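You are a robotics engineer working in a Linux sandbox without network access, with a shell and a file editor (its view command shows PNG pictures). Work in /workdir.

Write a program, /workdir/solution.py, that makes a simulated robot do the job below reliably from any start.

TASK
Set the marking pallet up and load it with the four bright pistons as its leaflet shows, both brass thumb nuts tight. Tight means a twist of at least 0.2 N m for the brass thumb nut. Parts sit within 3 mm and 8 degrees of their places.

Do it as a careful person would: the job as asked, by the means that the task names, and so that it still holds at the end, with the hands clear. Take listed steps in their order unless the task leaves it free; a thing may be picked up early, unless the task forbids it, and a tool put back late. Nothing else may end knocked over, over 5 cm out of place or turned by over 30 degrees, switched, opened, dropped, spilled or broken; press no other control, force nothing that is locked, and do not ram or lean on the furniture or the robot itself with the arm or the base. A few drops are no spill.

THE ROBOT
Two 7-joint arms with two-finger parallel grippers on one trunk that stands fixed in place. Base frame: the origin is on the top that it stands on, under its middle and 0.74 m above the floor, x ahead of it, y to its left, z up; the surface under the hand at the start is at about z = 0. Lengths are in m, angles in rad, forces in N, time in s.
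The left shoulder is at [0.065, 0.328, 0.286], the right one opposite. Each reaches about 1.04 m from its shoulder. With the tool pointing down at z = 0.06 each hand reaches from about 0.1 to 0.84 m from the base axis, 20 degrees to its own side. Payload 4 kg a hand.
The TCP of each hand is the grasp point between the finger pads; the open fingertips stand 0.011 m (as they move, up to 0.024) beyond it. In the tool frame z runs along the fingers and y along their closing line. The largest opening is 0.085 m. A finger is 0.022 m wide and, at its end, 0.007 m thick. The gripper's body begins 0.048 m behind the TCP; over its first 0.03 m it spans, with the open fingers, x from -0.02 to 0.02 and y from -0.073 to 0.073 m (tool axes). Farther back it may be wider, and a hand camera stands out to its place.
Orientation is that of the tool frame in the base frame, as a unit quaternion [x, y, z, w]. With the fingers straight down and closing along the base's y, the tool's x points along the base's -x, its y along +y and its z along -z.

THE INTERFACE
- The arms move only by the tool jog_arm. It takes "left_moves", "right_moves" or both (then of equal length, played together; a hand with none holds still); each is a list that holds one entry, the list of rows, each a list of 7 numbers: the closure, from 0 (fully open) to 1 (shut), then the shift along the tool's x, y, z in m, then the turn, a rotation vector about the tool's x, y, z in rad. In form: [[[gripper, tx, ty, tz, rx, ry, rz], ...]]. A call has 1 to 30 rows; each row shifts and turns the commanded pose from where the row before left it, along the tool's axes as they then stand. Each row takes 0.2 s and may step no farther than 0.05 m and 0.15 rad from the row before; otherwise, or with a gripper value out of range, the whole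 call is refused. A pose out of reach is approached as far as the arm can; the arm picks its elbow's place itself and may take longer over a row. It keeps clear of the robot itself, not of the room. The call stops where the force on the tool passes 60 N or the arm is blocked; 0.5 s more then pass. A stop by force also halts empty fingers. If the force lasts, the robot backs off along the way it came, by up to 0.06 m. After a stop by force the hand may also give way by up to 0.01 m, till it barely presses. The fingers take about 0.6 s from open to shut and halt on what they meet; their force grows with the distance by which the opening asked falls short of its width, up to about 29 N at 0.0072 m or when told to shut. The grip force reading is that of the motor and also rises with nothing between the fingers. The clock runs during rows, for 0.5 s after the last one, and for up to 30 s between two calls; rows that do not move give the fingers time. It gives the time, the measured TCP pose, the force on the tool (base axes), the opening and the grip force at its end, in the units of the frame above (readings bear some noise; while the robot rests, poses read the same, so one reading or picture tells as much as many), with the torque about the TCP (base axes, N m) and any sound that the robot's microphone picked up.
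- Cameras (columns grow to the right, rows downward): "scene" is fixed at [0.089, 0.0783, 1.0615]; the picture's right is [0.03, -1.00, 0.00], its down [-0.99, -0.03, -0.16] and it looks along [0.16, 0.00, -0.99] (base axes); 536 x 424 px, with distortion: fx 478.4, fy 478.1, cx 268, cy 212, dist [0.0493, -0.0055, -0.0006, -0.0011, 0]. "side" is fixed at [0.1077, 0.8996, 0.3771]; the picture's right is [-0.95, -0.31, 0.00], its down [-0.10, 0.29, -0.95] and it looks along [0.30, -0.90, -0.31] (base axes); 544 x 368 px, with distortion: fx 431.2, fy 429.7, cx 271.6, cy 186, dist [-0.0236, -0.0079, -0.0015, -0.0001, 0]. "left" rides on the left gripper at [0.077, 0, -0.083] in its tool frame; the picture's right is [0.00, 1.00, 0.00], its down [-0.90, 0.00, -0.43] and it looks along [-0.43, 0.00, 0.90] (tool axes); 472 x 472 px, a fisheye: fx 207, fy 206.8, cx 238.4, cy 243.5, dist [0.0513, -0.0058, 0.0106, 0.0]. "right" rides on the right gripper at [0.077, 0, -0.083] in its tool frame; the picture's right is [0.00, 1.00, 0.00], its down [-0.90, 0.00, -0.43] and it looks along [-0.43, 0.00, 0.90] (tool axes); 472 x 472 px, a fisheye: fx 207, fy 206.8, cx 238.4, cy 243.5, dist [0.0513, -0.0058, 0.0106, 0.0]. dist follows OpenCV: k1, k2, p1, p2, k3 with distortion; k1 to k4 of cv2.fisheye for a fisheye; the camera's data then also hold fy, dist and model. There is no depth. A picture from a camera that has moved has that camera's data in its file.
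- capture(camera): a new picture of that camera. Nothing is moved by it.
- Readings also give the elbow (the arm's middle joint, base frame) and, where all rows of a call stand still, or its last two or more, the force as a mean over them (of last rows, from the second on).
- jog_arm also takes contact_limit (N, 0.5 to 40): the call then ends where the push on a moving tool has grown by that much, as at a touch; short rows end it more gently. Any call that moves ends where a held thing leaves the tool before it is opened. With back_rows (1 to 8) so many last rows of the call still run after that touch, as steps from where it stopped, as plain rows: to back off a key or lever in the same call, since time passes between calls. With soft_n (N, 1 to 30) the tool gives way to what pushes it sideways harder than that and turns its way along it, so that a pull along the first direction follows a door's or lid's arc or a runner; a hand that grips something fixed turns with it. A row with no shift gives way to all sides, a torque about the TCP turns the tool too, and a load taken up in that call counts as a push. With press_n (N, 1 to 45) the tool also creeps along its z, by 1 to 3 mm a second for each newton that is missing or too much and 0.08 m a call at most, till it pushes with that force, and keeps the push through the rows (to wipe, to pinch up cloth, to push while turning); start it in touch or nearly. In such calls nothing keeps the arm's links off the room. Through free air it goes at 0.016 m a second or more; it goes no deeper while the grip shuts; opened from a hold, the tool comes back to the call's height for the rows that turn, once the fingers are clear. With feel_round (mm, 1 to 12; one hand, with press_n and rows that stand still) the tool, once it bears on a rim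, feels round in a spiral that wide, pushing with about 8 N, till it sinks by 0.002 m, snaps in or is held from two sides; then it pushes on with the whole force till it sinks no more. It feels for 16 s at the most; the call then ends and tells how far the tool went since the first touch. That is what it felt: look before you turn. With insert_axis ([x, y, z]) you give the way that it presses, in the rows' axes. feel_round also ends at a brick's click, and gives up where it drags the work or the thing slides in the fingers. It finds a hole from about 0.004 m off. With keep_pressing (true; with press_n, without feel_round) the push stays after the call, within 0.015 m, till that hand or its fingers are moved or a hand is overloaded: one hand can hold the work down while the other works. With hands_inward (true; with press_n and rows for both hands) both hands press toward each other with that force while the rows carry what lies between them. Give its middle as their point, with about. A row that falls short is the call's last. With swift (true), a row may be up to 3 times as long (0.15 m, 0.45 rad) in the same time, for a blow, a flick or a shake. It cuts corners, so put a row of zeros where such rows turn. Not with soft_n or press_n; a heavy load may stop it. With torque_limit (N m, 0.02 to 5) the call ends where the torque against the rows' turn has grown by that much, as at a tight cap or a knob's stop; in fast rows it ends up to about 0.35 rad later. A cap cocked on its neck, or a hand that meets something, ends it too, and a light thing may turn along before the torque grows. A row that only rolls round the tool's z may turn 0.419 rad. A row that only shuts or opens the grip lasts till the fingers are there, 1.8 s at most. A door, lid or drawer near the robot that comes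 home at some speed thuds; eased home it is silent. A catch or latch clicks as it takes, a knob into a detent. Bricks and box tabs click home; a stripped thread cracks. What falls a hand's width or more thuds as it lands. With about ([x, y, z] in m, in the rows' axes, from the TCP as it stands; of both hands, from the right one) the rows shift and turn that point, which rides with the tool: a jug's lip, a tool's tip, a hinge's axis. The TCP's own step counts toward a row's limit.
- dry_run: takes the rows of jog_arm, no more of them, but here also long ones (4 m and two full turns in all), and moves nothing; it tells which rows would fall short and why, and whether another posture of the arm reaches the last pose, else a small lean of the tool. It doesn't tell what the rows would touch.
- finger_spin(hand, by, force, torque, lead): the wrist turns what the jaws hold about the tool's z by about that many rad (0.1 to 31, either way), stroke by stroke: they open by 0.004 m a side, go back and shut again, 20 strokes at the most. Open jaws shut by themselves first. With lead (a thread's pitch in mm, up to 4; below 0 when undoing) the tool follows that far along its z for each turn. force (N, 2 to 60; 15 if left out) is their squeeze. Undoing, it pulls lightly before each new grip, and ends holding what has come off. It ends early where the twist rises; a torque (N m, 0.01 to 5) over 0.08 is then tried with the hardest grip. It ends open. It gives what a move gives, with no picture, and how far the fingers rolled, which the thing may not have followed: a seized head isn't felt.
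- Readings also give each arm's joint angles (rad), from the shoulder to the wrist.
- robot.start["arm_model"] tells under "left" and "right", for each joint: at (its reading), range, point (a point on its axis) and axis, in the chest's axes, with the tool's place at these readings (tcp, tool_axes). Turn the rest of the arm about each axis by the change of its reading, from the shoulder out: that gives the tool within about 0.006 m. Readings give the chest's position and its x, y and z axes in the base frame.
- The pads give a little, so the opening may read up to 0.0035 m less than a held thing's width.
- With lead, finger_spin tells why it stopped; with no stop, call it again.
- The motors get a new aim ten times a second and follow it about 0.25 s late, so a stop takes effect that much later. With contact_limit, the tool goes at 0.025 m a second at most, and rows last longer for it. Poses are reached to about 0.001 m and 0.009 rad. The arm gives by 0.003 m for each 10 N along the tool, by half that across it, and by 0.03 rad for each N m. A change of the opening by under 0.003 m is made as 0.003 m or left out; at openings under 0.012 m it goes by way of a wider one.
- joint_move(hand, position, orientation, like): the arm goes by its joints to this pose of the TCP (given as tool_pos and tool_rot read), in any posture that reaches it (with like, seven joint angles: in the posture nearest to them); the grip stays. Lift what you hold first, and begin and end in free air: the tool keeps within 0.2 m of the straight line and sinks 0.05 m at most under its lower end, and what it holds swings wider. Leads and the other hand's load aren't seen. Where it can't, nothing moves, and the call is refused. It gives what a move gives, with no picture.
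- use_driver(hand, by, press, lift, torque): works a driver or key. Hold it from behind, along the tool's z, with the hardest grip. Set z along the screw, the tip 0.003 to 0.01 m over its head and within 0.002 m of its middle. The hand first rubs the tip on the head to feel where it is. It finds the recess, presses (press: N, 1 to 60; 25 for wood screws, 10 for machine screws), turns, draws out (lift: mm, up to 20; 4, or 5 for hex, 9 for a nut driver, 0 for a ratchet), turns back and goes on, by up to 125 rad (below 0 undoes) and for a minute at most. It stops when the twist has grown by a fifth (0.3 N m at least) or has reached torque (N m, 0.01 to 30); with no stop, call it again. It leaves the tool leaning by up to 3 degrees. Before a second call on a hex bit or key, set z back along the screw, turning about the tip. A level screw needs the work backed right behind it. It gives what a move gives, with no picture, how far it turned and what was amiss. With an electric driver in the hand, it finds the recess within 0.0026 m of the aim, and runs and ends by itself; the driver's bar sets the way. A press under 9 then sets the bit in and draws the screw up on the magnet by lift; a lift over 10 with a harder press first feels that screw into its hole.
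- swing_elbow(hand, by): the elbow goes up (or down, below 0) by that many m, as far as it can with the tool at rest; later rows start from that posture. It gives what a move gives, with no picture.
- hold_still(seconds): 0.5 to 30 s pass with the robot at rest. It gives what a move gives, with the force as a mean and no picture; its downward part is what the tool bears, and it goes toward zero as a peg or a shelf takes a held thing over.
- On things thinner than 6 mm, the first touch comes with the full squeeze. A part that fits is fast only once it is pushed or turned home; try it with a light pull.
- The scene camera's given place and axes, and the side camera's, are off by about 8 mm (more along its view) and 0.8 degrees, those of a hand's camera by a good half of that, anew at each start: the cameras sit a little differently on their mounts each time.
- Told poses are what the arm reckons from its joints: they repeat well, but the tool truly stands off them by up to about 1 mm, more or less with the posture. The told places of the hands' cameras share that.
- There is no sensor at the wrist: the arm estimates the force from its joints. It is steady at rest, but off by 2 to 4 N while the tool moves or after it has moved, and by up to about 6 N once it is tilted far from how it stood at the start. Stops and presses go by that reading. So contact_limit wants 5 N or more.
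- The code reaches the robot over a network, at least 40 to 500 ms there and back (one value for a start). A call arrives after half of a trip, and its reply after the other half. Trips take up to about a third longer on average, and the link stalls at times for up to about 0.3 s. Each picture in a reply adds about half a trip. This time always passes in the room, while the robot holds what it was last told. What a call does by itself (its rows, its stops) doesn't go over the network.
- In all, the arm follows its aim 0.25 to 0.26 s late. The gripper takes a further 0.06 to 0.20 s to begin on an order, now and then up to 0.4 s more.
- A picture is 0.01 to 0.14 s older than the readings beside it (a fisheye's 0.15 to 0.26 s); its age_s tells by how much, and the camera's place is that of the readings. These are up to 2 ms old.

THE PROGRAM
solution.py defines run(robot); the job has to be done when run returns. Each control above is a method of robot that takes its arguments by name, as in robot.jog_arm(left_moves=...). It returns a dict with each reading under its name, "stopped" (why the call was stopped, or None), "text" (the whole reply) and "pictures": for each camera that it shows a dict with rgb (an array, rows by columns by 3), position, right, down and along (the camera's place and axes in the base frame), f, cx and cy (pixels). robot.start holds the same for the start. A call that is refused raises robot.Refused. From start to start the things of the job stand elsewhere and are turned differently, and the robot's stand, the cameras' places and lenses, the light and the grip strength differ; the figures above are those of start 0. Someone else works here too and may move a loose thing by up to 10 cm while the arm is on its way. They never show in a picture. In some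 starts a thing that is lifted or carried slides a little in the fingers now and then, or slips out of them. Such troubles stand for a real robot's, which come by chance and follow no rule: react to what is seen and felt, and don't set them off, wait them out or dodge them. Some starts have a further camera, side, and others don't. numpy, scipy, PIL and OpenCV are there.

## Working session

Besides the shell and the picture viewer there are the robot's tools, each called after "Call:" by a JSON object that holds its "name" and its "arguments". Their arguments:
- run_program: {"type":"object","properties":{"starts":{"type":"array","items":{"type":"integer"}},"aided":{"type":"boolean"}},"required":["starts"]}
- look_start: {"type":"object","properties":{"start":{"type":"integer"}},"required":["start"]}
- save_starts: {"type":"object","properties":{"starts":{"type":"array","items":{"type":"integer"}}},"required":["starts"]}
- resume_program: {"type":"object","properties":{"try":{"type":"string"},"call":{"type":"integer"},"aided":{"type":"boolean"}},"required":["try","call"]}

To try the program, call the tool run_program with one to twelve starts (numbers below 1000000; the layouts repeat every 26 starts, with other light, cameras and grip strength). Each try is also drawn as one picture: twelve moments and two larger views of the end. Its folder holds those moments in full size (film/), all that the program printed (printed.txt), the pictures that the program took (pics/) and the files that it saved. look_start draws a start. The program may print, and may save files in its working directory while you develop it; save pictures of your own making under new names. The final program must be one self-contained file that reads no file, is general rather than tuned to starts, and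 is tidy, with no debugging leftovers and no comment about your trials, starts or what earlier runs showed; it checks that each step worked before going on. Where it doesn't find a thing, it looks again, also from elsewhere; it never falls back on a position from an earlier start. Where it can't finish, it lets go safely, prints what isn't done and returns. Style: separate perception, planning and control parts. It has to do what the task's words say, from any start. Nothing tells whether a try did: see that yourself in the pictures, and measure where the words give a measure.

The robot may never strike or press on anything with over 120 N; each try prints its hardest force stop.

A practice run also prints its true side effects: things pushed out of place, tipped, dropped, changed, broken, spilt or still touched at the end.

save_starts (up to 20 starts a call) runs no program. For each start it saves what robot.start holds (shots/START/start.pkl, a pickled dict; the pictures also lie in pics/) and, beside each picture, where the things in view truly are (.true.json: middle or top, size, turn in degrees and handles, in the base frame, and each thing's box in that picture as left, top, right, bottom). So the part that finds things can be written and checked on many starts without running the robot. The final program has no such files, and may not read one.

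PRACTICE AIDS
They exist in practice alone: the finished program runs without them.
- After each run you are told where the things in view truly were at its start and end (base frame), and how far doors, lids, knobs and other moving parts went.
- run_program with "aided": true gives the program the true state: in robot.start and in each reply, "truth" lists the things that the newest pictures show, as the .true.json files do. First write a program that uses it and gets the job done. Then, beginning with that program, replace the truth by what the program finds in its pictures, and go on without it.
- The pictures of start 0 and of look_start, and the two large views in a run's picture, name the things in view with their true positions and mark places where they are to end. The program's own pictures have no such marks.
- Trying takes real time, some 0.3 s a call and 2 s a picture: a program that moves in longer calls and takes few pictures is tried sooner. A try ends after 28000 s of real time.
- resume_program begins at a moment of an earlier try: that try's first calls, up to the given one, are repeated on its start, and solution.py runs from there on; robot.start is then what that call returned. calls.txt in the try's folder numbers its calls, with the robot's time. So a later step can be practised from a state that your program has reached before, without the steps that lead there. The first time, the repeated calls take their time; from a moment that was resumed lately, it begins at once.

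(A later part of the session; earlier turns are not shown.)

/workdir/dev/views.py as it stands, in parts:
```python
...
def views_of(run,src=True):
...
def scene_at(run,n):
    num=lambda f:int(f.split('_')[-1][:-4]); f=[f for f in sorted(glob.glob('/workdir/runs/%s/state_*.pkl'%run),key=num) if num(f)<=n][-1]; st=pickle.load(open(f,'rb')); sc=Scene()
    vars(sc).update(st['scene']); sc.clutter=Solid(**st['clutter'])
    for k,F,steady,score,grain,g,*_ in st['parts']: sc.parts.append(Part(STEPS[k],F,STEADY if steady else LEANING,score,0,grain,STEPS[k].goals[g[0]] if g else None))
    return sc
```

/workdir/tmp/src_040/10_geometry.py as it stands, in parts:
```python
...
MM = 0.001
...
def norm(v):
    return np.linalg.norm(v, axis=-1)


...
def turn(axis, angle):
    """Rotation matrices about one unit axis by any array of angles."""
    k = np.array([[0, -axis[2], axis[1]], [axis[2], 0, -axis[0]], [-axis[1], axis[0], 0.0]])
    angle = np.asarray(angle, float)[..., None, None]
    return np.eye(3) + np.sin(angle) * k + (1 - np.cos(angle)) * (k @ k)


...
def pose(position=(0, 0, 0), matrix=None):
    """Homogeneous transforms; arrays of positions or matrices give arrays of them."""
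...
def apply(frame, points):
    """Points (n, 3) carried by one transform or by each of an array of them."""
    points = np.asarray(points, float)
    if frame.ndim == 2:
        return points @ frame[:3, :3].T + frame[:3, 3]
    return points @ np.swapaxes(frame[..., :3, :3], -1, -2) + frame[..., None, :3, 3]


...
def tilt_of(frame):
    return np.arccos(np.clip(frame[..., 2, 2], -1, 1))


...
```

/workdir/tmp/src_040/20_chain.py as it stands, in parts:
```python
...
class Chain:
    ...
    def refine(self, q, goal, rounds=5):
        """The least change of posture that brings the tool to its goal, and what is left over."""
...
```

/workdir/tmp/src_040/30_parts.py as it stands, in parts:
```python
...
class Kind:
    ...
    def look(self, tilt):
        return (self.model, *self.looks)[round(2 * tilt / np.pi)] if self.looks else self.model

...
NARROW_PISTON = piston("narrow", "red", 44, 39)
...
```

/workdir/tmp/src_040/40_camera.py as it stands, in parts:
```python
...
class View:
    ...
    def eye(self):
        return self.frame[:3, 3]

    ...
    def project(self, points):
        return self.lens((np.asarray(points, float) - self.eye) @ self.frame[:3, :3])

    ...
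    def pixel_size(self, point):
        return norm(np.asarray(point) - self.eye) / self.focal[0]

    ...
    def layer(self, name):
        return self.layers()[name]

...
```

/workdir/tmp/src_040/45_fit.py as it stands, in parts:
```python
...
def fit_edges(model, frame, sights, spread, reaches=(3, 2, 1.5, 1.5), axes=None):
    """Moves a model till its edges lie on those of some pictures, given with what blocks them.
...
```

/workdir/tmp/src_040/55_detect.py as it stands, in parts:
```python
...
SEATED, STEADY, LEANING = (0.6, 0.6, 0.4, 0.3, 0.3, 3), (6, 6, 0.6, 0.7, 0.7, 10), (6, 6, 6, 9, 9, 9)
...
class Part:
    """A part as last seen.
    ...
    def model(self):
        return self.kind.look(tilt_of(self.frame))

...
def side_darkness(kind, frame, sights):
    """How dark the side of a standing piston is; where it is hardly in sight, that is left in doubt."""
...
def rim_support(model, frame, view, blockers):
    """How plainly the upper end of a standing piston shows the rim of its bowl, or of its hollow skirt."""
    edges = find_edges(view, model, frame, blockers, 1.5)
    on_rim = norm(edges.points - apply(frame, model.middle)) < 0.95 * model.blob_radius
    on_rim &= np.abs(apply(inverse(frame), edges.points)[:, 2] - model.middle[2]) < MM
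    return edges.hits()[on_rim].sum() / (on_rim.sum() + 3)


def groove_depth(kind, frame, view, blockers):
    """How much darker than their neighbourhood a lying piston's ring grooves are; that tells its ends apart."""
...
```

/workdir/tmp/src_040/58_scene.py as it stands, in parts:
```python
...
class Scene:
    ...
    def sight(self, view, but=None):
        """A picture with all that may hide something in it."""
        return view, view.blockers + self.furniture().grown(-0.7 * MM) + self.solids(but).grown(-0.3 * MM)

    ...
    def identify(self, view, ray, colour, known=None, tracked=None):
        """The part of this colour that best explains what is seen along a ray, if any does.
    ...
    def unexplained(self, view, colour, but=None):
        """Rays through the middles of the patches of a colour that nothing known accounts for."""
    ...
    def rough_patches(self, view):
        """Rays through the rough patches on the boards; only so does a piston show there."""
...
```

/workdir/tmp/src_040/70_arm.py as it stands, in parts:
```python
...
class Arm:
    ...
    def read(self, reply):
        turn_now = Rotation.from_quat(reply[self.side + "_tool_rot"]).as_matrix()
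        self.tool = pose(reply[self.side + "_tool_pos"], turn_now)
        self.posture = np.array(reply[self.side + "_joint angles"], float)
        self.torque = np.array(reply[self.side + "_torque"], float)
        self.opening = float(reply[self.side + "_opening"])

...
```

View /workdir/tmp/p.png

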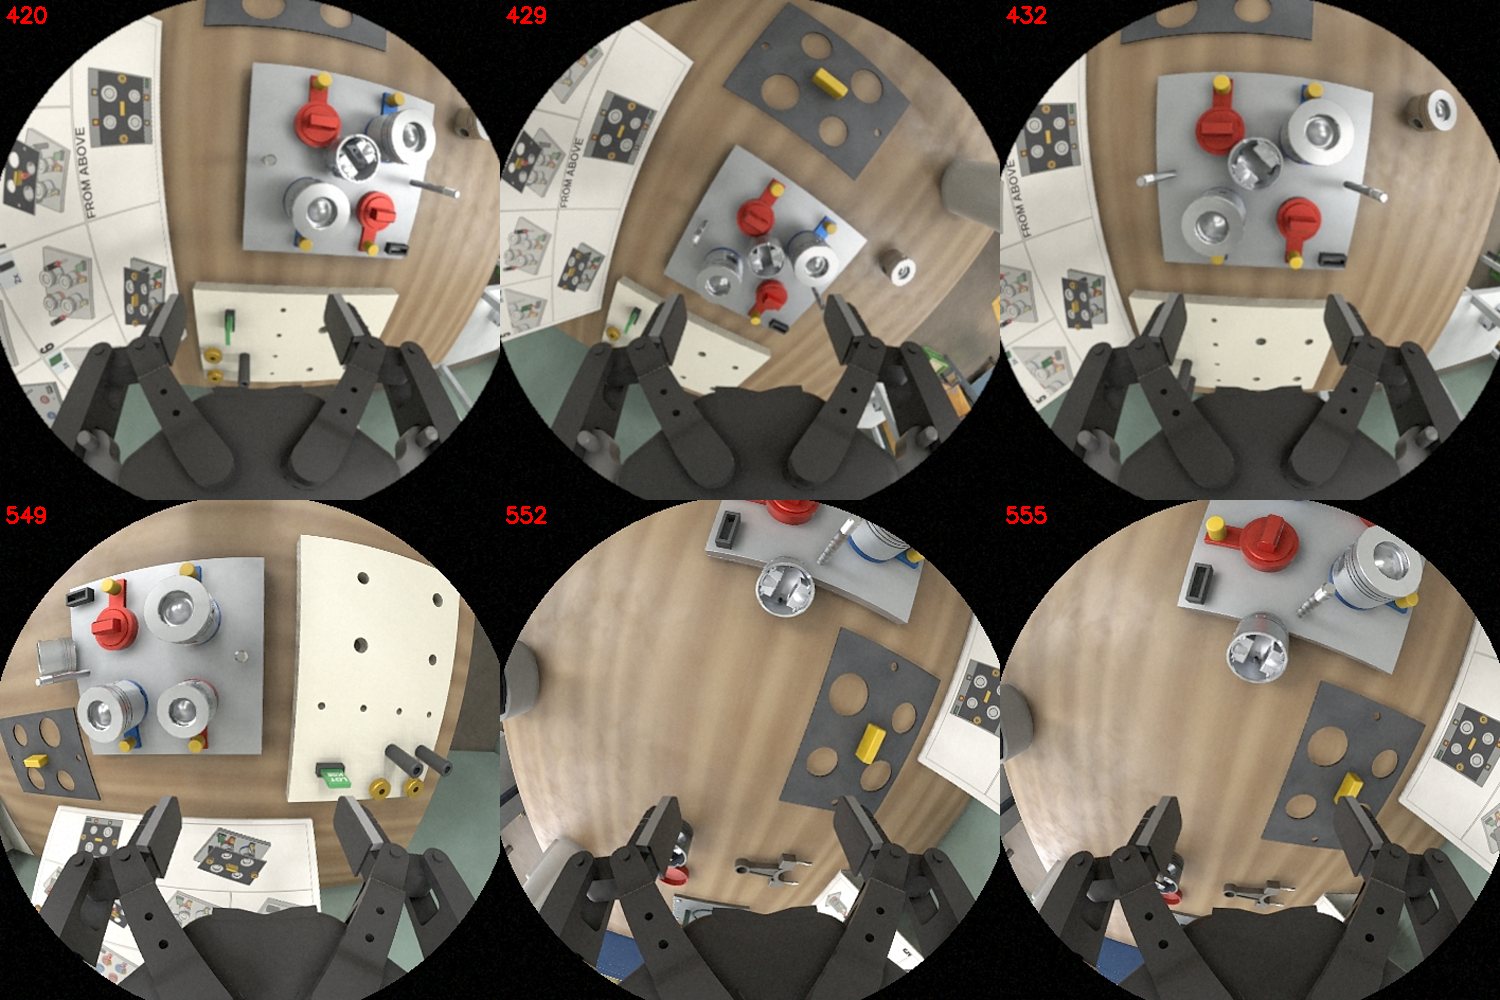

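```bash
cd /workdir && cat src/55_detect.py && sed -n 1,210p src/30_parts.py
```

```text
# ======================================================================================
# Perception: the loose parts
# ======================================================================================

SEATED, STEADY, LEANING = (0.6, 0.6, 0.4, 0.3, 0.3, 3), (6, 6, 0.6, 0.7, 0.7, 10), (6, 6, 6, 9, 9, 9)
LIKELY, FAIR, SURE, CERTAIN = 0.5, 0.56, 0.65, 0.8
FAINT = 0.2    # allowed for a piston, which hardly stands out against the pallet
STAMP, SLACK, FALLEN = 30, 7, 0.7


@dataclass(eq=False)
class Part:
    """A part as last seen.

    since is the first picture that can show it lying like this, grain the size of a pixel on it,
    edges how many of them were in sight, and bore how plainly a piston's pin bore was seen.
    """

    kind: Kind
    frame: np.ndarray
    spread: tuple
    score: float = 0.0
    since: int = 0
    grain: float = 1.0
    goal: np.ndarray = None
    edges: float = 0.0
    bore: float = 0.0

    @property
    def model(self):
        return self.kind.look(tilt_of(self.frame))

    @property
    def middle(self):
        return apply(self.frame, self.model.middle)

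    @property
    def fallen(self):
        return tilt_of(self.frame) > FALLEN

    @property
    def trusted(self):
        """A fallen part has so many ways to match that it counts only when seen from near."""
        return (self.goal is not None or self.score > SURE and self.grain < 1.2 * MM
                or self.score > CERTAIN and not self.fallen)

    @property
    def solid(self):
        return self.kind.model.solid.moved(self.frame)


def resting_turns(kind, tilts):
    """The ways in which a kind can lie at the given tilts, as far as its outline tells them apart."""
    yaws = np.radians(np.arange(0, 360, 15))
    rolls = [0.0] if kind.is_round else np.radians(np.arange(0, 360 / kind.symmetry, 45))
    turns = []
    for tilt in tilts:
        if tilt % 180:
            turns += [turn(Z, yaws) @ turn(X, math.radians(tilt)) @ turn(Z, roll) for roll in rolls]
        else:
            own = yaws[:1] if kind.is_round else yaws[:len(yaws) // kind.symmetry]
            turns.append(turn(Z, own) @ turn(X, math.radians(tilt)))
    return np.concatenate(turns)


def resting_poses(model, turns, view, ray, level):
    """Poses in which a model, turned in the given ways, rests on a level with its coloured middle on a ray."""
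    heights = level - (turns[:, 2] @ model.hull.T).min(axis=1)
    in_hole = (turns[:, 2, 2] > 0.999) & (heights > level + MM) & (level > 0)
    turns = np.concatenate([turns, turns[in_hole]])
    heights = np.concatenate([heights, np.full(in_hole.sum(), level)])
    middles = turns @ model.middle
    points = view.eye + ray * ((heights + middles[:, 2] - view.eye[2]) / ray[2])[:, None]
    return pose(points - middles, turns)


def match_outlines(view, model, frames, blockers, lookalikes):
    """Slides the outline of each pose over the model's colour; gives scores and shifted poses."""
    middles = apply(frames, [model.middle])[:, 0]
    along, reach = unit(middles[0] - view.eye), np.median(norm(middles - view.eye))
    across = swing(-Z, along)[:, :2].T
    cell = model.blob_radius / (STAMP / 2 - 3.5)
    steps = (np.arange(STAMP + 2 * SLACK) - (STAMP - 1) / 2 - SLACK) * cell
    cells = view.eye + reach * along + steps[:, None, None] * across[1] + steps[:, None] * across[0]
    above = np.minimum(1, (view.eye[2] - np.median(middles[:, 2])) / (view.eye[2] - cells[..., 2]))
    known = view.sees(cells) & (blockers.entry(view.eye, cells) > above)
    known &= np.isinf(lookalikes.entry(view.eye, cells))
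    member = view.sample(view.layer(model.colour), view.project(cells)) * known
    rays = apply(frames, model.blob.hull().reshape(-1, 3)) - view.eye
    corners = (rays @ across.T) * (reach / cell / (rays @ along))[..., None] + (STAMP - 1) / 2
    stamps = np.zeros((len(frames), 2, STAMP, STAMP), np.uint8)
    for (inside, band), pieces in zip(stamps, np.round(corners * 16).astype(np.int32).reshape(len(frames), -1, 32, 2)):
        for points in pieces:
            middle = points.mean(axis=0)
            points = points - 7 * unit(points - middle)
            cv2.fillConvexPoly(inside, cv2.convexHull(points.astype(np.int32)), 1, cv2.LINE_8, 4)
        band[:] = cv2.dilate(inside, np.ones((5, 5), np.uint8)) - inside
    stamps = stamps.reshape(-1, STAMP * STAMP).astype(np.float32)
    windows = np.lib.stride_tricks.sliding_window_view(np.float32([member, known]), (STAMP, STAMP), (1, 2))
    coloured, seen = np.moveaxis((stamps @ windows.reshape(-1, STAMP * STAMP).T).reshape(len(stamps), 2, -1), 1, 0)
    share = coloured / np.maximum(seen, 0.75 * stamps.sum(axis=1)[:, None] + 1)
    scores = share[0::2] - share[1::2]
    rows, columns = np.divmod(scores.argmax(axis=1), 2 * SLACK + 1)
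    rays = along * reach + cell * np.stack([columns - SLACK, rows - SLACK], axis=-1) @ across
    found = view.eye + rays * ((middles[:, 2] - view.eye[2]) / rays[:, 2])[:, None]
    return scores.max(axis=1), shifted(frames, found - middles)


def match_edges(view, model, frames, blockers):
    """Draws each pose toward the edges in a picture; gives scores and the poses as drawn."""
    fits = [fit_edges(model, frame, [(view, blockers)], (5, 5, 2, 3, 3, 8), (5, 2.5)) for frame in frames]
    return np.array([fit.support for fit in fits]), np.array([fit.frame for fit in fits])


def best_outlines(kind, scores, frames, count):
    """The best matching poses that differ from each other."""
    chosen = []
    for i in np.argsort(-scores)[:60]:
        if len(chosen) == count or scores[i] < max(0.35, scores.max() - 0.2):
            break
        turns = [kind.mismatch(frames[i], other, kind.is_round)[1] for _, other in chosen]
        heights = [abs(frames[i, 2, 3] - other[2, 3]) for _, other in chosen]
        if all(angle > 0.35 or height > 8 * MM for angle, height in zip(turns, heights)):
            chosen.append((scores[i], frames[i]))
    return chosen


def stem_support(kind, frame, view, blockers):
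    """How plainly the edges of a pin's shaft or of a nut's hub show."""
    edges = find_edges(view, kind.model, frame, blockers, 1.5)
    local = apply(inverse(frame), edges.points)
    on_stem = local[:, 2] < -MM if kind is PIN else (local[:, 2] < 5 * MM) & (norm(local[:, :2]) > 6 * MM)
    return edges.hits()[on_stem].sum() / (on_stem.sum() + 3)


def wrong_end(kind, frame, view, blockers):
    """How plainly a pin's shaft, a nut's hub or a spigot's stub shows at the end where this pose has none."""
    flipped = frame @ pose(2 * kind.model.middle, turn(X, np.pi))
    if kind is PIN or kind is NUT and view.pixel_size(frame[:3, 3]) < 1.25 * MM:
        own, other = (stem_support(kind, either, view, blockers) for either in (frame, flipped))
        by_chance = 0.4 if kind is NUT else 0.3 if abs(frame[2, 2]) < 0.5 else LIKELY
        return ramp(other - max(own, by_chance), 0, 0.14)
    if kind not in SPIGOTS or apply(inverse(frame), view.eye)[2] < 0:
        return 0.0
    points = apply(flipped, kind.model.paints[1][1].grown(-3 * MM).hull()[0])
    clear = view.sees(points) & (blockers.entry(view.eye, points) > 1)
    clear &= np.isfinite(kind.model.blob.moved(frame).grown(-2 * MM).entry(view.eye, points))
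    bare = 1 - view.sample(view.layer(kind.model.colour), view.project(points))
    return ramp(np.sum(bare * clear) / len(points), 0.25, 0.55)


def side_darkness(kind, frame, sights):
    """How dark the side of a standing piston is; where it is hardly in sight, that is left in doubt."""
    ring, values = circle(kind.width / 2, 0 * Z, Z, 3 * MM)[0], [np.full(6, 0.57)]
    middles = apply(frame, np.outer([0.2, 0.35, 0.5, 0.65], kind.model.middle))
    for view, blockers in sights:
        facing = ring[np.sum(unit(view.eye - frame[:3, 3] - ring) * unit(ring), axis=1) > 0.25]
        points = (middles[:, None] + facing).reshape(-1, 3)
        points = points[view.sees(points) & (blockers.entry(view.eye, points) > 1)]
        values.append(view.sample(view.layer("dark"), view.project(points)))
    return np.concatenate(values).mean()


def piston_score(kind, frame, sights, score, on_mask):
    """The score of a piston's edges, weighed by what tells its ends apart.

    Another job's pistons stand upside down and are dark; this job's look so only where they mirror the mask plate.
    """
    model = kind.look(tilt_of(frame))
    if model is kind.looks[0]:
        depth = max(groove_depth(kind, frame, *sight) for sight in sights)
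        too_far = ramp(sights[0][0].pixel_size(frame[:3, 3]) / MM, 1.15, 1.4)
        return score * max(0.9 * too_far, ramp(depth, 0.01, 0.03)) + 0.35 * ramp(depth, 0.01, 0.06)
    other, flipped = kind.look(np.pi - tilt_of(frame)), frame @ pose(kind.model.middle, turn(X, np.pi))
    lead = max((rim_support(model, frame, *sight) - rim_support(other, flipped, *sight) for sight in sights), key=abs)
    if model is kind.model:
        return score * ramp(lead, -0.05, 0.3)
    return score * ramp(lead, -0.1, 0.1) * (on_mask or ramp(side_darkness(kind, frame, sights), 0.7, 0.45))


def rim_support(model, frame, view, blockers):
    """How plainly the upper end of a standing piston shows the rim of its bowl, or of its hollow skirt."""
    edges = find_edges(view, model, frame, blockers, 1.5)
    on_rim = norm(edges.points - apply(frame, model.middle)) < 0.95 * model.blob_radius
    on_rim &= np.abs(apply(inverse(frame), edges.points)[:, 2] - model.middle[2]) < MM
    return edges.hits()[on_rim].sum() / (on_rim.sum() + 3)


def groove_depth(kind, frame, view, blockers):
    """How much darker than their neighbourhood a lying piston's ring grooves are; that tells its ends apart."""
    height = kind.model.middle[2]
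    ring = circle(kind.width / 2, 0 * Z, Z, 2 * MM)[0]
    ring = ring[unit(view.eye - apply(frame, ring)) @ frame[:3, :3] * unit(ring) @ np.ones(3) > 0.4]
    heights = np.linspace(-1.5, 1.5, 7)[:, None, None] * MM + (GROOVES[:, None] + [-0.052, 0, 0.052]) * height
    points = apply(frame, ring + heights[..., None, None] * Z)
    clear = (view.sees(points) & (blockers.entry(view.eye, points) > 1)).all(axis=2)
    below, on, above = np.moveaxis(view.sample(view.layer("shade"), view.project(points)), 2, 0)
    depth = np.clip(on - np.maximum(below, above), -0.2, 0.2)
    return np.max(np.sum(depth * clear, axis=(1, 2)) / (np.sum(clear, axis=(1, 2)) + 5))


def bore_angle(kind, frame, sights):
    """The turn about a piston's axis that lays its pin bore on the darkest spot of its side."""
    mark = kind.model.marks[-1]
    centre = mark.points.mean(axis=0)
    rim = (mark.points - centre)[np.abs(mark.points - centre)[:, 2] < 4 * MM]
    inside, beside = centre + np.vstack([0.6 * rim, 0.25 * rim]), centre + rim * [1.45, 1, 1]
    angles = np.radians(np.arange(0, 360, 2.0))
    turned_frames = frame @ pose(matrix=turn(Z, angles))
    evidence = np.zeros(len(angles))
    for view, blockers in sights:
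        points = [apply(turned_frames, p) for p in (inside, beside)]
        dark, light = (view.sample(view.layer("shade"), view.project(p)).mean(axis=1) for p in points)
        middles = points[0].mean(axis=1)
        facing = np.sum(unit(view.eye - middles) * turned_frames[:, :3, 1], axis=1)
        clear = (view.sees(points[1]) & (blockers.entry(view.eye, points[1]) > 1)).all(axis=1)
        size = np.clip(facing * 5 * MM / view.pixel_size(middles) - 0.5, 0, 3)
        evidence += clear * size * (np.minimum(dark - light, 1.2) - 0.25)
    evidence = ndimage.gaussian_filter1d(evidence.reshape(2, -1).sum(axis=0), 1.5, mode="wrap")
    return wrap(angles[np.argmax(evidence)], np.pi), evidence.max()


def lettering(frame, view, blockers):
    """How much more mottled the key's visible face is at its top, where the lettering is, than at its foot."""
    side = math.copysign(3, (view.eye - frame[:3, 3]) @ frame[:3, 1])
    heights = np.arange(14) + np.array([[3], [22.5]])
    points = apply(frame, np.stack(np.broadcast_arrays(np.arange(-8, 9), side, heights[..., None]), axis=-1) * MM)
    clear = view.sees(points) & (blockers.grown(MM).entry(view.eye, points) > 1)
    pale = np.log(view.sample(view.layer("rgb"), view.project(points))[..., 0] + 4)
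    steps, known = np.abs(np.diff(pale)), clear[..., 1:] & clear[..., :-1]
    foot, top = np.sum(steps * known, axis=(1, 2)) / (np.sum(known, axis=(1, 2)) + 1)
    return (top - foot) * known.mean(axis=(1, 2)).min()
# ======================================================================================
# Models of the parts (sizes in mm; a part's origin is the middle of the face it seats on)
# ======================================================================================


class Mark:
    """A circle on a face; the named colour layer is higher inside it (sign 1) or outside (-1)."""

    def __init__(self, diameter, centre, layer="shade", sign=1, normal=Z, spacing=2.0):
        self.layer, self.sign, self.normal = layer, sign, np.asarray(normal, float)
        self.points, self.tangents = circle(
            diameter * MM / 2, np.array(centre) * MM, self.normal, spacing * MM)


class Model:
    """A thing as the cameras see it: (colour, solid) pairs, the most striking first, and marks.

    It is spotted by its first colour, unless another is named. Its bulk takes up room but has
    edges too faint to be looked for.
    """

    def __init__(self, paints, marks=(), spacing=1.5, bulk=Solid(), colour=None):
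        self.paints, self.marks, self.spacing, self.bulk = paints, list(marks), spacing * MM, bulk
        self.colour, self.blob = colour or paints[0][0], paints[0][1]
        painted = joined(solid for _, solid in paints)
        self.solid, self.creases = bulk + painted, painted.creases(self.spacing)
        self.hull = self.solid.hull().reshape(-1, 3)
        self.middle = self.blob.centre[0]
        self.blob_radius = norm(self.blob.hull() - self.middle).max()


@dataclass(eq=False)
class Grip:
    """Two faces that the pads can squeeze. Its frame lies midway between them, with y across."""

    frame: np.ndarray
    width: float
    length: float    # along its x; 0 if the part is round there
    height: float
    cost: float = 0.0
    pitches: tuple = (0, 8, 15, 22, 30, 40, 50, 60, 72, 90, 110, 122, 135, 155, 180)

    @property
    def centre(self):
        return self.frame[:3, 3]


def by_sides(width, length, low, high, yaw=0.0, **options):
    frame = flat_pose(0, 0, (low + high) / 2 * MM, math.radians(yaw))
    return [Grip(frame, width * MM, length * MM, (high - low) * MM, **options)]


def by_handle(width, length, low, high):
    """A flat handle is best held by its faces, but can be by its edges too."""
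    return by_sides(width, length, low, high) + by_sides(length, width, low, high, 90, cost=3.0)


def by_ends(low, high, length, height, yaw=0.0, radius=0.0, pitches=(0,)):
    """A part that lies along something may leave room for the fingers only at its ends, or at a rim."""
    frames = (flat_pose(0, 0, (low + high) / 2 * MM, math.radians(yaw))
              @ pose(matrix=turn(X, [-np.pi / 2, np.pi / 2])) @ pose(radius * MM * Z))
    return [Grip(frame, (high - low) * MM, length * MM, height * MM, 6.0, pitches) for frame in frames]


@dataclass(eq=False)
class Kind:
    """A kind of part: how it looks and lies, where it is gripped and where it belongs."""

    name: str
    model: Model
    symmetry: int    # how many turns about its z look alike; 0 for any
    grips: list      # the usual one first
    goals: list      # its places, in the pallet's axes
    entry: float     # how far above its place it meets what takes it
    leans: tuple = ()            # the tilts at which it can lie, nearly upright
    falls: tuple = (90,)         # and fallen over
    proud: float = 0.0           # how far above its place it comes to rest when it is let down
    looks: tuple = ()            # how it looks lying and overturned, if that differs

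    @property
    def width(self):
        return self.grips[0].width

    @property
    def is_round(self):
        return self.grips[0].length == 0

    @property
    def attitudes(self):
        """Its tilts, in groups within which one model shows it."""
        falls = [(tilt,) for tilt in self.falls] if self.looks else [self.falls] * bool(self.falls)
        return [(0,) + self.leans] + falls

    def look(self, tilt):
        return (self.model, *self.looks)[round(2 * tilt / np.pi)] if self.looks else self.model

    def twin(self, frame, near, any_turn=False):
        """A pose turned about its own axis, as far as that makes no difference, to be near another."""
        yaw = yaw_of(inverse(frame) @ near)
        if self.symmetry and not any_turn:
            yaw -= wrap(yaw, 2 * np.pi / self.symmetry)
        return frame @ flat_pose(0, 0, 0, yaw)

    def mismatch(self, a, b, any_turn=False):
        """Distance and angle between two poses of this kind, but for its symmetry."""
        middle = pose(self.model.middle)
        return gap(self.twin(a, b, any_turn) @ middle, b @ middle)


PALLET_TOP, KIT_TOP = 0.018, 0.020
SEATS = {"blue": [(-40, -40), (40, 40)], "red": [(40, -40), (-40, 40)]}
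PIN_HOLES = [(x, y) for y in (-82, 82) for x in (-40, 40)]
STUDS = [(-88, 0), (88, 0)]
SOCKET = (86, -84)
STUD_HEIGHT, TAB_HEIGHT, CROWN_HEIGHT, SLEEVE_HEIGHT, MASK_HEIGHT = 72, 6, 52, 52.5, 3
TAB_HOLE = (0, -42, TAB_HEIGHT - 0.2)
THREAD_PITCH, TIGHT = 1.25, 0.2
GROOVES = np.array([0.646, 0.75, 0.854])    # on a piston, as shares of its height
TIPPING = 60                                # the tilt from which a spigot still rights itself


def places(points, height):
    """Upright poses on the pallet, each with its -y toward the pallet's nearer long side."""
    return [flat_pose(x * MM, y * MM, height * MM, np.pi if y > 0 else 0.0) for x, y in points]


def socket(x, y):
    return "shade", block((x - 15.3, x + 15.3), (y - 6.35, y + 6.35), (0, 11.7))


def kit_model():
    pegs = joined([rod(8, (0, 20), x, -74.9) for x in (24.3, 72.3)] + [rod(8, (0, 12), x, -122.5) for x in (16, 72)])
    return Model([("paper", block((-98, 98), (-145, 145), (-20, 0))), socket(-55.6, -95)], spacing=8, bulk=pegs)


def pallet_model():
    marks = [Mark(6.4, (x, y, 0)) for x, y in PIN_HOLES]
    for colour, hole in (("blue", 14.4), ("red", 11.4)):
        for x, y in SEATS[colour]:
            marks += [Mark(37.6, (x, y, 0.4), colour, spacing=3), Mark(hole, (x, y, 0), spacing=3),
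                      Mark(24.1, (x, y, 0.4), colour, -1, spacing=3)]
    return Model([("grey", block((-106, 106), (-100.2, 100.2), (-0.1, 0))), socket(*SOCKET),
                  (None, joined(rod(7.8, (0, STUD_HEIGHT - 1.3), x, y) for x, y in STUDS))], marks, 4,
                 bulk=block((-106, 106), (-100.2, 100.2), (-18, -0.1)))


def spigot(colour, disc, height, step, blade, width, stub):
    body = (rod(disc, (0, height - 0.2)) + rod(step, (height - 0.2, height + 4.8))
            + block((-blade / 2, blade / 2), (-width / 2, width / 2), (height + 4.8, height + 17.9))
            + block((-8.75, 8.75), (-50.8, -15), (0, TAB_HEIGHT - 0.2)))
    model = Model([(colour, body), (None, rod(stub, (-10, 0)))], [Mark(6.4, TAB_HOLE, None)])
    grips = by_handle(width + 0.3, blade, height + 6.8, height + 17)
    for yaw in (45, 90, 135):
        grips += by_ends(0, height + 4.8, 16, 6, yaw, step / 2 - 3, (0, 22))
    for yaw in (45, 68, 90, 112, 135):
        grips += by_sides(disc, 0, 0, height, yaw, cost=6.0, pitches=(72, 90, 110, 122, 135, 155, 180))
    return Kind(colour + " spigot", model, 1, grips, places(SEATS[colour], 0), 0.010,
                leans=(13, 24, 35), falls=(TIPPING, 100, 160, 180))


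def piston(name, colour, diameter, height):
    """Standing, its side mirrors the bench and only its upper end is silver; lying, all of it is."""
    scale, body = diameter / 52, rod(diameter - 0.55, (0, height - 0.1))
    crown, skirt = (rod(diameter - 0.55, (low, low + 0.1)) for low in (height - 0.1, -0.1))
    bowl, hollow = Mark(27.5 * scale, (0, 0, height), None), Mark(diameter - 6, (0, 0, -0.1), normal=-Z, spacing=4)
    bores = [Mark(14 * scale, (0, side * 24 * scale, 19.5 * scale), normal=side * Y) for side in (-1, 1)]
    model = Model([("silver", crown), (None, body)], [bowl] + bores)
    looks = Model([("silver", body)], [bowl]), Model([("silver", skirt), (None, body)], [hollow])
    grips = (by_sides(diameter, 0, height - 17, height - 1) + by_sides(diameter, 0, 1, height - 17, cost=3.0)
             + by_ends(0, height, 20, 26))
    return Kind(name + " piston", model, 2, grips, places(SEATS[colour], CROWN_HEIGHT - height), 0.018,
                falls=(90, 180), looks=looks)


def mask_plate():
    holes = [(44, SEATS["blue"]), (36, SEATS["red"]), (9, STUDS)]
    marks = [Mark(size, (x, y, MASK_HEIGHT), "slate", -1, spacing=3) for size, spots in holes for x, y in spots]
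    model = Model([("yellow", block((-20, 20), (-5.8, 5.8), (MASK_HEIGHT, 25))),
                   ("slate", block((-102, 102), (-72, 72), (0, MASK_HEIGHT)))], marks, 3)
    return Kind("mask plate", model, 2, by_handle(12, 40, 7, 24), places([(0, 0)], SLEEVE_HEIGHT),
                (STUD_HEIGHT - SLEEVE_HEIGHT) * MM, leans=(8, 18), falls=())


PALLET, KIT = pallet_model(), kit_model()
LEAFLET_SLOPE = pose(4.5 * MM * Z, turn(Y, math.radians(30)))
LEAFLET = Model([("paper", block((0, 3), (-210, 210), (0, 312)).moved(LEAFLET_SLOPE))], spacing=10)
LEAFLET_STAND = block((-2, 160), (-215, 215), (-3, 315)).moved(LEAFLET_SLOPE)

BLUE_SPIGOT = spigot("blue", 52.9, 6, 44.3, 30, 14.5, 14)
RED_SPIGOT = spigot("red", 44.7, 13, 37.4, 24.7, 12.1, 11)
PIN = Kind("index pin", Model([("yellow", rod(13.7, (0.2, 15.8))),
                               (None, rod(5.6, (-15, 0.2)) + rod(3, (-16, -15)))], spacing=1.0),
           0, by_sides(14, 0, 4, 15.5) + by_ends(-16, 16, 6, 8), places(PIN_HOLES, TAB_HEIGHT), 0.016,
           falls=(70, 90, 180))
WIDE_PISTON = piston("wide", "blue", 52, 46)
NARROW_PISTON = piston("narrow", "red", 44, 39)
KEY = Kind("key", Model([("green", block((-11.7, 11.7), (-3, 3), (0, 39.5)))]),
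           2, by_handle(6, 23.4, 22, 37) + by_sides(23.4, 6, 1, 22, 90, cost=6.0) + by_ends(0, 39.5, 20, 6),
           places([SOCKET], 0), 0.012)
SLEEVE = Kind("spacer sleeve",
              Model([("slate", rod(17.6, (0, SLEEVE_HEIGHT)))], [Mark(8.9, (0, 0, SLEEVE_HEIGHT))], colour="dark"),
              0, by_sides(17.4, 0, 33, 52) + by_sides(17.4, 0, 1, 33, cost=3.0) + by_ends(0, SLEEVE_HEIGHT, 14, 14),
              places(STUDS, 0), STUD_HEIGHT * MM)
MASK = mask_plate()
NUT = Kind("thumb nut", Model([("yellow", rod(26.4, (6.3, 17))), (None, rod(14, (0, 6.3)))],
                              [Mark(8, (0, 0, 17)), Mark(8, (0, 0, 0), normal=-Z)]),
           0, by_sides(26.4, 0, 7, 16.5) + by_ends(0, 17, 12, 14), places(STUDS, SLEEVE_HEIGHT + MASK_HEIGHT),
           (STUD_HEIGHT - SLEEVE_HEIGHT - MASK_HEIGHT) * MM, falls=(45, 90, 180), proud=0.007)
SPIGOTS, PISTONS, SLENDER = (BLUE_SPIGOT, RED_SPIGOT), (WIDE_PISTON, NARROW_PISTON), (PIN, KEY, SLEEVE)
STEPS = (BLUE_SPIGOT, RED_SPIGOT, PIN, WIDE_PISTON, NARROW_PISTON, KEY, SLEEVE, MASK, NUT)
```

```bash
cd /workdir && cat src/45_fit.py && cat > tmp/t3.py <<'E'
exec(open('/workdir/dev/views.py').read())
import time
def test(RUN,st,ns,true):
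    V=views_of(RUN)
    for n in ns:
        sc=scene_at(RUN,st); sc.upset.add(NARROW_PISTON); v=V[n]; sc.views=[v]; K=NARROW_PISTON
        F=pose(np.array(true)*MM,turn(X,np.pi)); model=K.look(np.pi)
        s=sc.sight(v)
        fit=fit_edges(model,F,[s],STEADY,(4,3,2,1.5))
        other,fl=K.look(0),fit.frame@pose(K.model.middle,turn(X,np.pi))
        print(RUN,n,'at',(fit.frame[:3,3]*1e3).round(1),'sup %.2f'%fit.support,'n %d'%fit.counts[0],'rim own %.2f other %.2f'%(rim_support(model,fit.frame,*s),rim_support(other,fl,*s)),'dark %.2f'%side_darkness(K,fit.frame,[s]),'grain %.2f'%(v.pixel_size(F[:3,3])*1e3))
        p=sc.refine(Part(K,F,STEADY),v); print('    refine',round(p.score,2))
        for ray in sc.unexplained(v,'silver')+sc.rough_patches(v):
            pt=(v.eye+ray*(true[2]*MM-v.eye[2])/ray[2])
            if norm(pt-F[:3,3])>0.04: continue
            t=time.time(); p=sc.identify(v,ray,'silver')
            print('    ray',(pt*1e3).round(), p and (p.kind.name,(p.middle*1e3).round(1),round(np.degrees(tilt_of(p.frame))),round(p.score,2),p.spread is STEADY),'%.1fs'%(time.time()-t))
test('039_start159',417,(420,423,429,432),(283,588,57))
test('039_start167',543,(546,549,552,555,558),(322,115,39))
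E
python3 tmp/t3.py
```

```text
# ======================================================================================
# Perception: fitting models to the edges in pictures
# ======================================================================================

CREASE, ANY_EDGE = -2, -1


@dataclass
class Edges:
    """Edges of a model as found in one picture."""

    points: np.ndarray
    slopes: np.ndarray
    offsets: np.ndarray
    found: np.ndarray
    weights: np.ndarray

    def jacobian(self, anchor):
        """Pixels that each edge moves per shift along and turn about the anchor's axes."""
        lever = np.cross(self.points - anchor[:3, 3], self.slopes)
        return np.hstack([self.slopes @ anchor[:3, :3], lever @ anchor[:3, :3]])

    def hits(self):
        return self.found * np.exp(-0.5 * (self.offsets / 0.9) ** 2)

    def support(self):
        return np.sum(self.hits() * self.weights) / (self.weights.sum() + 1)


def visible_edges(view, model, frame, blockers):
    """The model's edge points in sight, their normals, and which colour layer falls across each.

    Edges that are seen nearly end on are thinned out, for their points crowd together in the picture.
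    """
    eye = apply(inverse(frame), view.eye)
    points, tangents = (np.concatenate(p) for p in zip(model.creases, model.solid.flanks(eye, model.spacing)))
    side_on = norm(np.cross(tangents, unit(points - eye))) > 0.5 * (np.arange(len(points)) * 0.618 % 1)
    points, tangents = points[side_on], tangents[side_on]
    normals = unit(np.cross(tangents, points - eye))
    probe = 1.5 * normals * (norm(points - eye) / view.focal[0])[:, None]
    layers = np.full(len(points), CREASE)
    for colour, solid in model.paints[::-1]:
        if colour:
            on_it = np.abs(solid.distance(points)) < 0.05 * MM
            behind, ahead = (np.isfinite(solid.entry(eye, points + s * probe)) for s in (-1, 1))
            outline = on_it & (behind != ahead)
            normals[outline & ahead] *= -1
            layers[outline] = LAYERS.index(colour)
    for mark in model.marks:
        facing = unit(eye - mark.points) @ mark.normal > 0.3
        outward = np.cross(mark.tangents, mark.normal)[facing] * mark.sign
        across = unit(np.cross(mark.tangents, mark.points - eye))[facing]
        across *= np.sign(np.sum(across * outward, axis=1))[:, None]
        points, normals = np.vstack([points, mark.points[facing]]), np.vstack([normals, across])
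        layers = np.append(layers, np.full(len(across), LAYERS.index(mark.layer) if mark.layer else ANY_EDGE))
    free = model.solid.grown(-0.02 * MM).entry(eye, points) > 1
    points, normals, layers = apply(frame, points[free]), normals[free] @ frame[:3, :3].T, layers[free]
    size = view.pixel_size(points)[:, None]
    free = view.sees(points)
    for side in (-1.5, 1.5):
        free &= blockers.entry(view.eye, points + side * size * normals) > 1
    return points[free], normals[free], layers[free]


def find_edges(view, model, frame, blockers, reach):
    """Searches across each of the model's edges, as far as reach pixels, for the real one.

    An edge with the wrong colour behind it counts less but still counts, for gloss and shade hide colours.
    """
    points, normals, layers = visible_edges(view, model, frame, blockers)
    if not len(points):
        return Edges(points, normals, *np.zeros((3, 0)))
    pixels = view.project(points)
    along = unit(view.project(points + 1e-5 * np.cross(normals, unit(points - view.eye))) - pixels)
    across = along[:, ::-1] * [1, -1]
    scale = np.sum((view.project(points + 1e-5 * normals) - pixels) * across, axis=1) / 1e-5
    across *= np.sign(scale)[:, None]
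    steps = np.arange(-math.ceil(reach * 3) - 4, math.ceil(reach * 3) + 5) / 3
    track = pixels[:, None] + steps[:, None] * across[:, None]
    colour = sum(view.sample(view.layer("rgb"), track + s * along[:, None], cv2.INTER_CUBIC) for s in (-0.7, 0.7))
    contrast = norm(colour[:, 5:-1] - colour[:, 1:-5]) / 2
    gate = np.full(contrast.shape, 1.0)
    for index in set(layers[layers >= 0]):
        level = view.sample(view.layer(LAYERS[index]), track[layers == index])
        gate[layers == index] = np.clip((level[:, :-6] - level[:, 6:]) / 0.25, 0.3, 1)
    steps = steps[3:-3]
    left, peak, right = contrast[:, :-2], contrast[:, 1:-1], contrast[:, 2:]
    strength = np.where((peak >= left) & (peak > right), peak * gate[:, 1:-1], 0)
    best = np.argmax(np.sqrt(strength) * np.exp(-0.5 * (steps[1:-1] / reach) ** 2), axis=1)
    left, peak, right, strength, gate = (v[np.arange(len(best)), best]
                                         for v in (left, peak, right, strength, gate[:, 1:-1]))
    offsets = steps[best + 1] + np.clip((left - right) / (left - 2 * peak + right - 1e-6), -1, 1) / 6
    dimness = np.clip(200 / (colour.mean(axis=(1, 2)) + 1), 1, 1.8)
    found = ramp(strength * dimness, 5, 17) * (0.65 + 0.35 * gate)
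    return Edges(points, normals * np.abs(scale)[:, None], offsets, found, np.where(layers == CREASE, 0.35, 1))


def robust_step(jacobian, offsets, weights, spread, pull, scale):
    """The step that best explains the offsets, against a prior that pulls it back to -pull."""
    step = np.zeros(len(spread))
    for width in (2 * scale, scale, scale, scale):
        share = weights / (1 + ((offsets - jacobian @ step) / width) ** 2) ** 2 / EDGE_NOISE ** 2
        information = (jacobian.T * share) @ jacobian + np.diag(spread ** -2.0)
        step = np.linalg.solve(information, jacobian.T @ (share * offsets) - pull / spread ** 2)
    return step


def twist(step):
    return pose(step[:3], rotation(step[3:]))


@dataclass
class Fit:
    """A pose found from edges; for each picture, the share that agree and how many were in sight."""

    frame: np.ndarray
    supports: list
    counts: list

    @property
    def support(self):
        return np.dot(self.supports, self.counts) / (sum(self.counts) + 1e-9)


def fit_edges(model, frame, sights, spread, reaches=(3, 2, 1.5, 1.5), axes=None):
    """Moves a model till its edges lie on those of some pictures, given with what blocks them.

    spread is the prior's standard deviation (mm and degrees) along and about the given axes; each
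    round searches as many pixels as its reach, and with no round the pose is only judged.
    """
    spread = np.concatenate([np.array(spread[:3]) * MM, np.radians(spread[3:])]) + 1e-7
    anchor = pose(apply(frame, model.middle), np.eye(3) if axes is None else axes)
    total = np.zeros(6)
    edges = [] if reaches else [find_edges(view, model, frame, blockers, 1.5) for view, blockers in sights]
    for reach in reaches:
        edges = [find_edges(view, model, frame, blockers, reach) for view, blockers in sights]
        weights = np.concatenate([e.found * e.weights for e in edges])
        step = robust_step(np.vstack([e.jacobian(anchor) for e in edges]),
                           np.concatenate([e.offsets for e in edges]), weights, spread, total, reach / 2)
        frame = anchor @ twist(step) @ inverse(anchor) @ frame
        for e in edges:
            e.offsets -= e.jacobian(anchor) @ step
        anchor[:3, 3] = apply(frame, model.middle)
        total += step
    return Fit(frame, [e.support() for e in edges], [e.weights.sum() for e in edges])
039_start159 420 at [285.5 584.3  58.6] sup 0.81 n 247 rim own 0.79 other 0.42 dark 0.69 grain 1.03
    refine 0.0
    ray [300. 590.  57.] None 3.1s
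039_start159 423 at [283.7 584.5  58.8] sup 0.84 n 248 rim own 0.69 other 0.30 dark 0.59 grain 1.04
    refine 0.46
    ray [272. 591.  57.] None 3.4s
039_start159 429 at [285.  583.4  57.3] sup 0.63 n 245 rim own 0.53 other 0.40 dark 0.36 grain 1.21
    refine 0.66
    ray [287. 580.  57.] ('narrow piston', array([285.2, 583.1,  58.9]), 175, np.float64(0.59), False) 4.0s
039_start159 432 at [285.2 583.6  54.7] sup 0.74 n 302 rim own 0.45 other 0.32 dark 0.57 grain 0.87
    refine 0.4
    ray [282. 588.  57.] None 3.1s
039_start167 546 at [320.3 118.2  38.8] sup 0.44 n 265 rim own 0.27 other 0.56 dark 0.57 grain 0.98
    refine 0.0
    ray [318. 128.  39.] None 0.5s
039_start167 549 at [320.7 121.9  38.9] sup 0.20 n 182 rim own 0.09 other 0.37 dark 0.12 grain 1.50
    refine 0.0
    ray [319. 144.  39.] ('narrow piston', array([319.9, 137.9,  21.7]), 90, np.float64(0.59), True) 0.6s
039_start167 552 at [322.6 117.3  38.8] sup 0.17 n 257 rim own 0.19 other 0.56 dark 0.57 grain 0.90
    refine 0.0
    ray [321. 123.  39.] None 0.4s
039_start167 555 at [320.6 117.   39.2] sup 0.24 n 302 rim own 0.13 other 0.52 dark 0.57 grain 0.81
    refine 0.0
    ray [319. 127.  39.] None 0.4s
039_start167 558 at [320.5 113.5  39.1] sup 0.39 n 258 rim own 0.28 other 0.41 dark 0.32 grain 1.35
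    refine 0.0
    ray [316. 134.  39.] ('narrow piston', array([324.4, 132.4,  21.7]), 90, np.float64(0.53), True) 0.5s
```

```bash
cd /workdir && cat src/56_ground.py && cat > tmp/t4.py <<'E'
exec(open('/workdir/dev/views.py').read())
import time
RUN='039_start167'; V=views_of(RUN); K=NARROW_PISTON
ims=[]
for n in (546,549,552,555,558,564):
    sc=scene_at(RUN,543); sc.upset.add(K); v=V[n]; sc.views=[v]; s=sc.sight(v)
    best=None
    for yaw in range(0,360,10):
        R=turn(Z,np.radians(yaw))@turn(X,np.pi/2); F=pose(np.array([322,115,22])*MM-R@[0,0,.0195],R)
        fit=fit_edges(K.looks[0],F,[s],LEANING,(4,3,2,1.5))
        p=sc.refine(Part(K,F,STEADY),v)
        if best is None or fit.support>best[0]: best=(fit.support,yaw,fit,p)
    sup,yaw,fit,p=best
    print(n,'eye',(v.eye*1e3).round(),'sup %.2f'%sup,yaw,'axis',fit.frame[:3,2].round(2),(apply(fit.frame,K.looks[0].middle)*1e3).round(),'groove %.3f'%groove_depth(K,fit.frame,*s),'refine %.2f'%p.score,'grain %.2f'%(v.pixel_size(F[:3,3])*1e3))
    c=v.project(np.array([[.322,.115,.022]]))[0].astype(int); im=np.pad(v.layer('rgb').astype(np.uint8),((60,60),(60,60),(0,0)))[c[1]:c[1]+120,c[0]:c[0]+120,::-1]
    ims.append(cv2.resize(im,None,fx=4,fy=4,interpolation=cv2.INTER_CUBIC))
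cv2.imwrite('tmp/p.png',np.vstack([np.hstack(ims[:3]),np.hstack(ims[3:])]))
E
python3 tmp/t4.py
```

```text
# ======================================================================================
# Perception: the scene as a whole
# ======================================================================================


class Ground:
    """Where the bench has been seen bare, where it still was when last seen, and where something unknown stands."""

    PITCH, LEVELS = 0.01, np.array([0.004, 0.025, 0.05, 0.08])

    def __init__(self):
        x, y = np.arange(-0.04, 0.75, self.PITCH), np.arange(-0.6, 1.15, self.PITCH)
        self.cells = np.stack(np.meshgrid(x, y, self.LEVELS, indexing="ij"), axis=-1)
        self.spots = self.cells[:, :, 0] * [1, 1, 0]
        self.bare = np.zeros(self.cells.shape[:3], bool)
        self.filled = np.zeros(self.cells.shape[:3], int)
        self.vacant, self.searched = np.zeros((2,) + self.cells.shape[:2], bool)

    def note(self, view, known):
        """Wood frees all that lies before it; anything else that isn't known may fill it."""
        explained = view.covered_by(known.grown(4 * MM))
        wood = cv2.blur(view.layer("wood"), (3, 3))
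        pixels = view.project(self.cells)
        usable = (view.sample(view.unblocked(), pixels) > 0.99) & (view.pixel_size(self.cells) < 2.6 * MM)
        usable &= unit(view.eye - self.cells)[..., 2] > 0.35
        wooden = usable & (view.sample(wood, pixels) > 0.5)
        strange = usable & (view.sample(np.maximum(wood, explained), pixels) < 0.2)
        self.bare |= wooden
        self.filled += strange
        self.vacant = (self.vacant | wooden[..., 0]) & ~strange[..., 0]
        inner = cv2.erode(view.unblocked(), np.ones((41, 41)), borderValue=0)
        near = usable[..., 1] & (view.pixel_size(self.spots) < 1.9 * MM)
        near &= view.sample(inner, pixels[..., 1, :]) > 0.99
        near[near] = known.entry(view.eye, self.cells[..., 1, :][near]) > 0.9
        self.searched |= near

    def clutter(self, bench_end, known):
        """Upright blocks round the things that were seen but are none of the known ones; a tall one gets more room."""
        solid = (self.filled > 0) & ~self.bare
        foot = solid[..., 0] & (self.spots[..., 1] < bench_end - 0.03) & (self.spots[..., 0] > 0.02)
        foot[foot] = known.distance(self.cells[..., 0, :][foot]) > 0.02
        foot = ndimage.binary_opening(foot, np.ones((2, 2)))
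        heights = np.append(0, self.LEVELS + [0.02, 0.02, 0.02, 0.07])[np.cumprod(solid, axis=-1).sum(axis=-1)] * foot
        blocks = []
        for i, j in np.unique(np.argwhere(foot) // 4, axis=0) * 4:
            tile = np.s_[i:i + 4, j:j + 4]
            points = self.spots[tile][foot[tile]]
            low, high = points.min(axis=0) - self.PITCH / 2, points.max(axis=0) + self.PITCH / 2
            high[2] = np.percentile(heights[tile][foot[tile]], 75)
            blocks.append(piece((low + high) / 2, (high - low) / 2))
        return joined(blocks)

    def bare_spots(self):
        """The spots amid bare bench, and which of them still were so when last seen."""
        bare, vacant = (ndimage.binary_erosion(cells, iterations=3) for cells in (self.bare[..., 0], self.vacant))
        return self.spots[bare], vacant[bare]

    def next_search(self, wanted, near):
        """The middle of the best patch that is wanted and not yet searched; it then counts as searched."""
        unseen = ndimage.gaussian_filter((wanted & ~self.searched).astype(float), 0.06 / self.PITCH)
        if unseen.max() < 0.05:
            return None
        worth = unseen * np.exp(-norm(self.spots - near) / 0.15) * (unseen >= 0.05)
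        spot = self.spots[np.unravel_index(np.argmax(worth), worth.shape)]
        self.searched |= norm(self.spots - spot) < 0.08
        return spot
546 eye [348. 160. 236.] sup 0.36 320 axis [-0.66 -0.75  0.09] [316. 115.  -4.] groove -0.040 refine 0.00 grain 1.05
549 eye [348. 355. 235.] sup 0.55 110 axis [ 0.99  0.05 -0.09] [315. 106.   8.] groove -0.022 refine 0.74 grain 1.49
552 eye [310.  64. 218.] sup 0.32 120 axis [0.82 0.56 0.12] [325. 121.  12.] groove -0.067 refine 0.00 grain 1.01
555 eye [316. 122. 207.] sup 0.37 350 axis [-0.16 -0.98 -0.09] [321. 118.  20.] groove -0.022 refine 0.00 grain 0.90
558 eye [197. 216. 267.] sup 0.56 10 axis [ 0.46 -0.88 -0.12] [323. 125.  33.] groove -0.006 refine 0.42 grain 1.39
564 eye [ 244. -101.  267.] sup 0.34 280 axis [-0.94 -0.33 -0.05] [320. 117.  27.] groove -0.046 refine 0.32 grain 1.69
```

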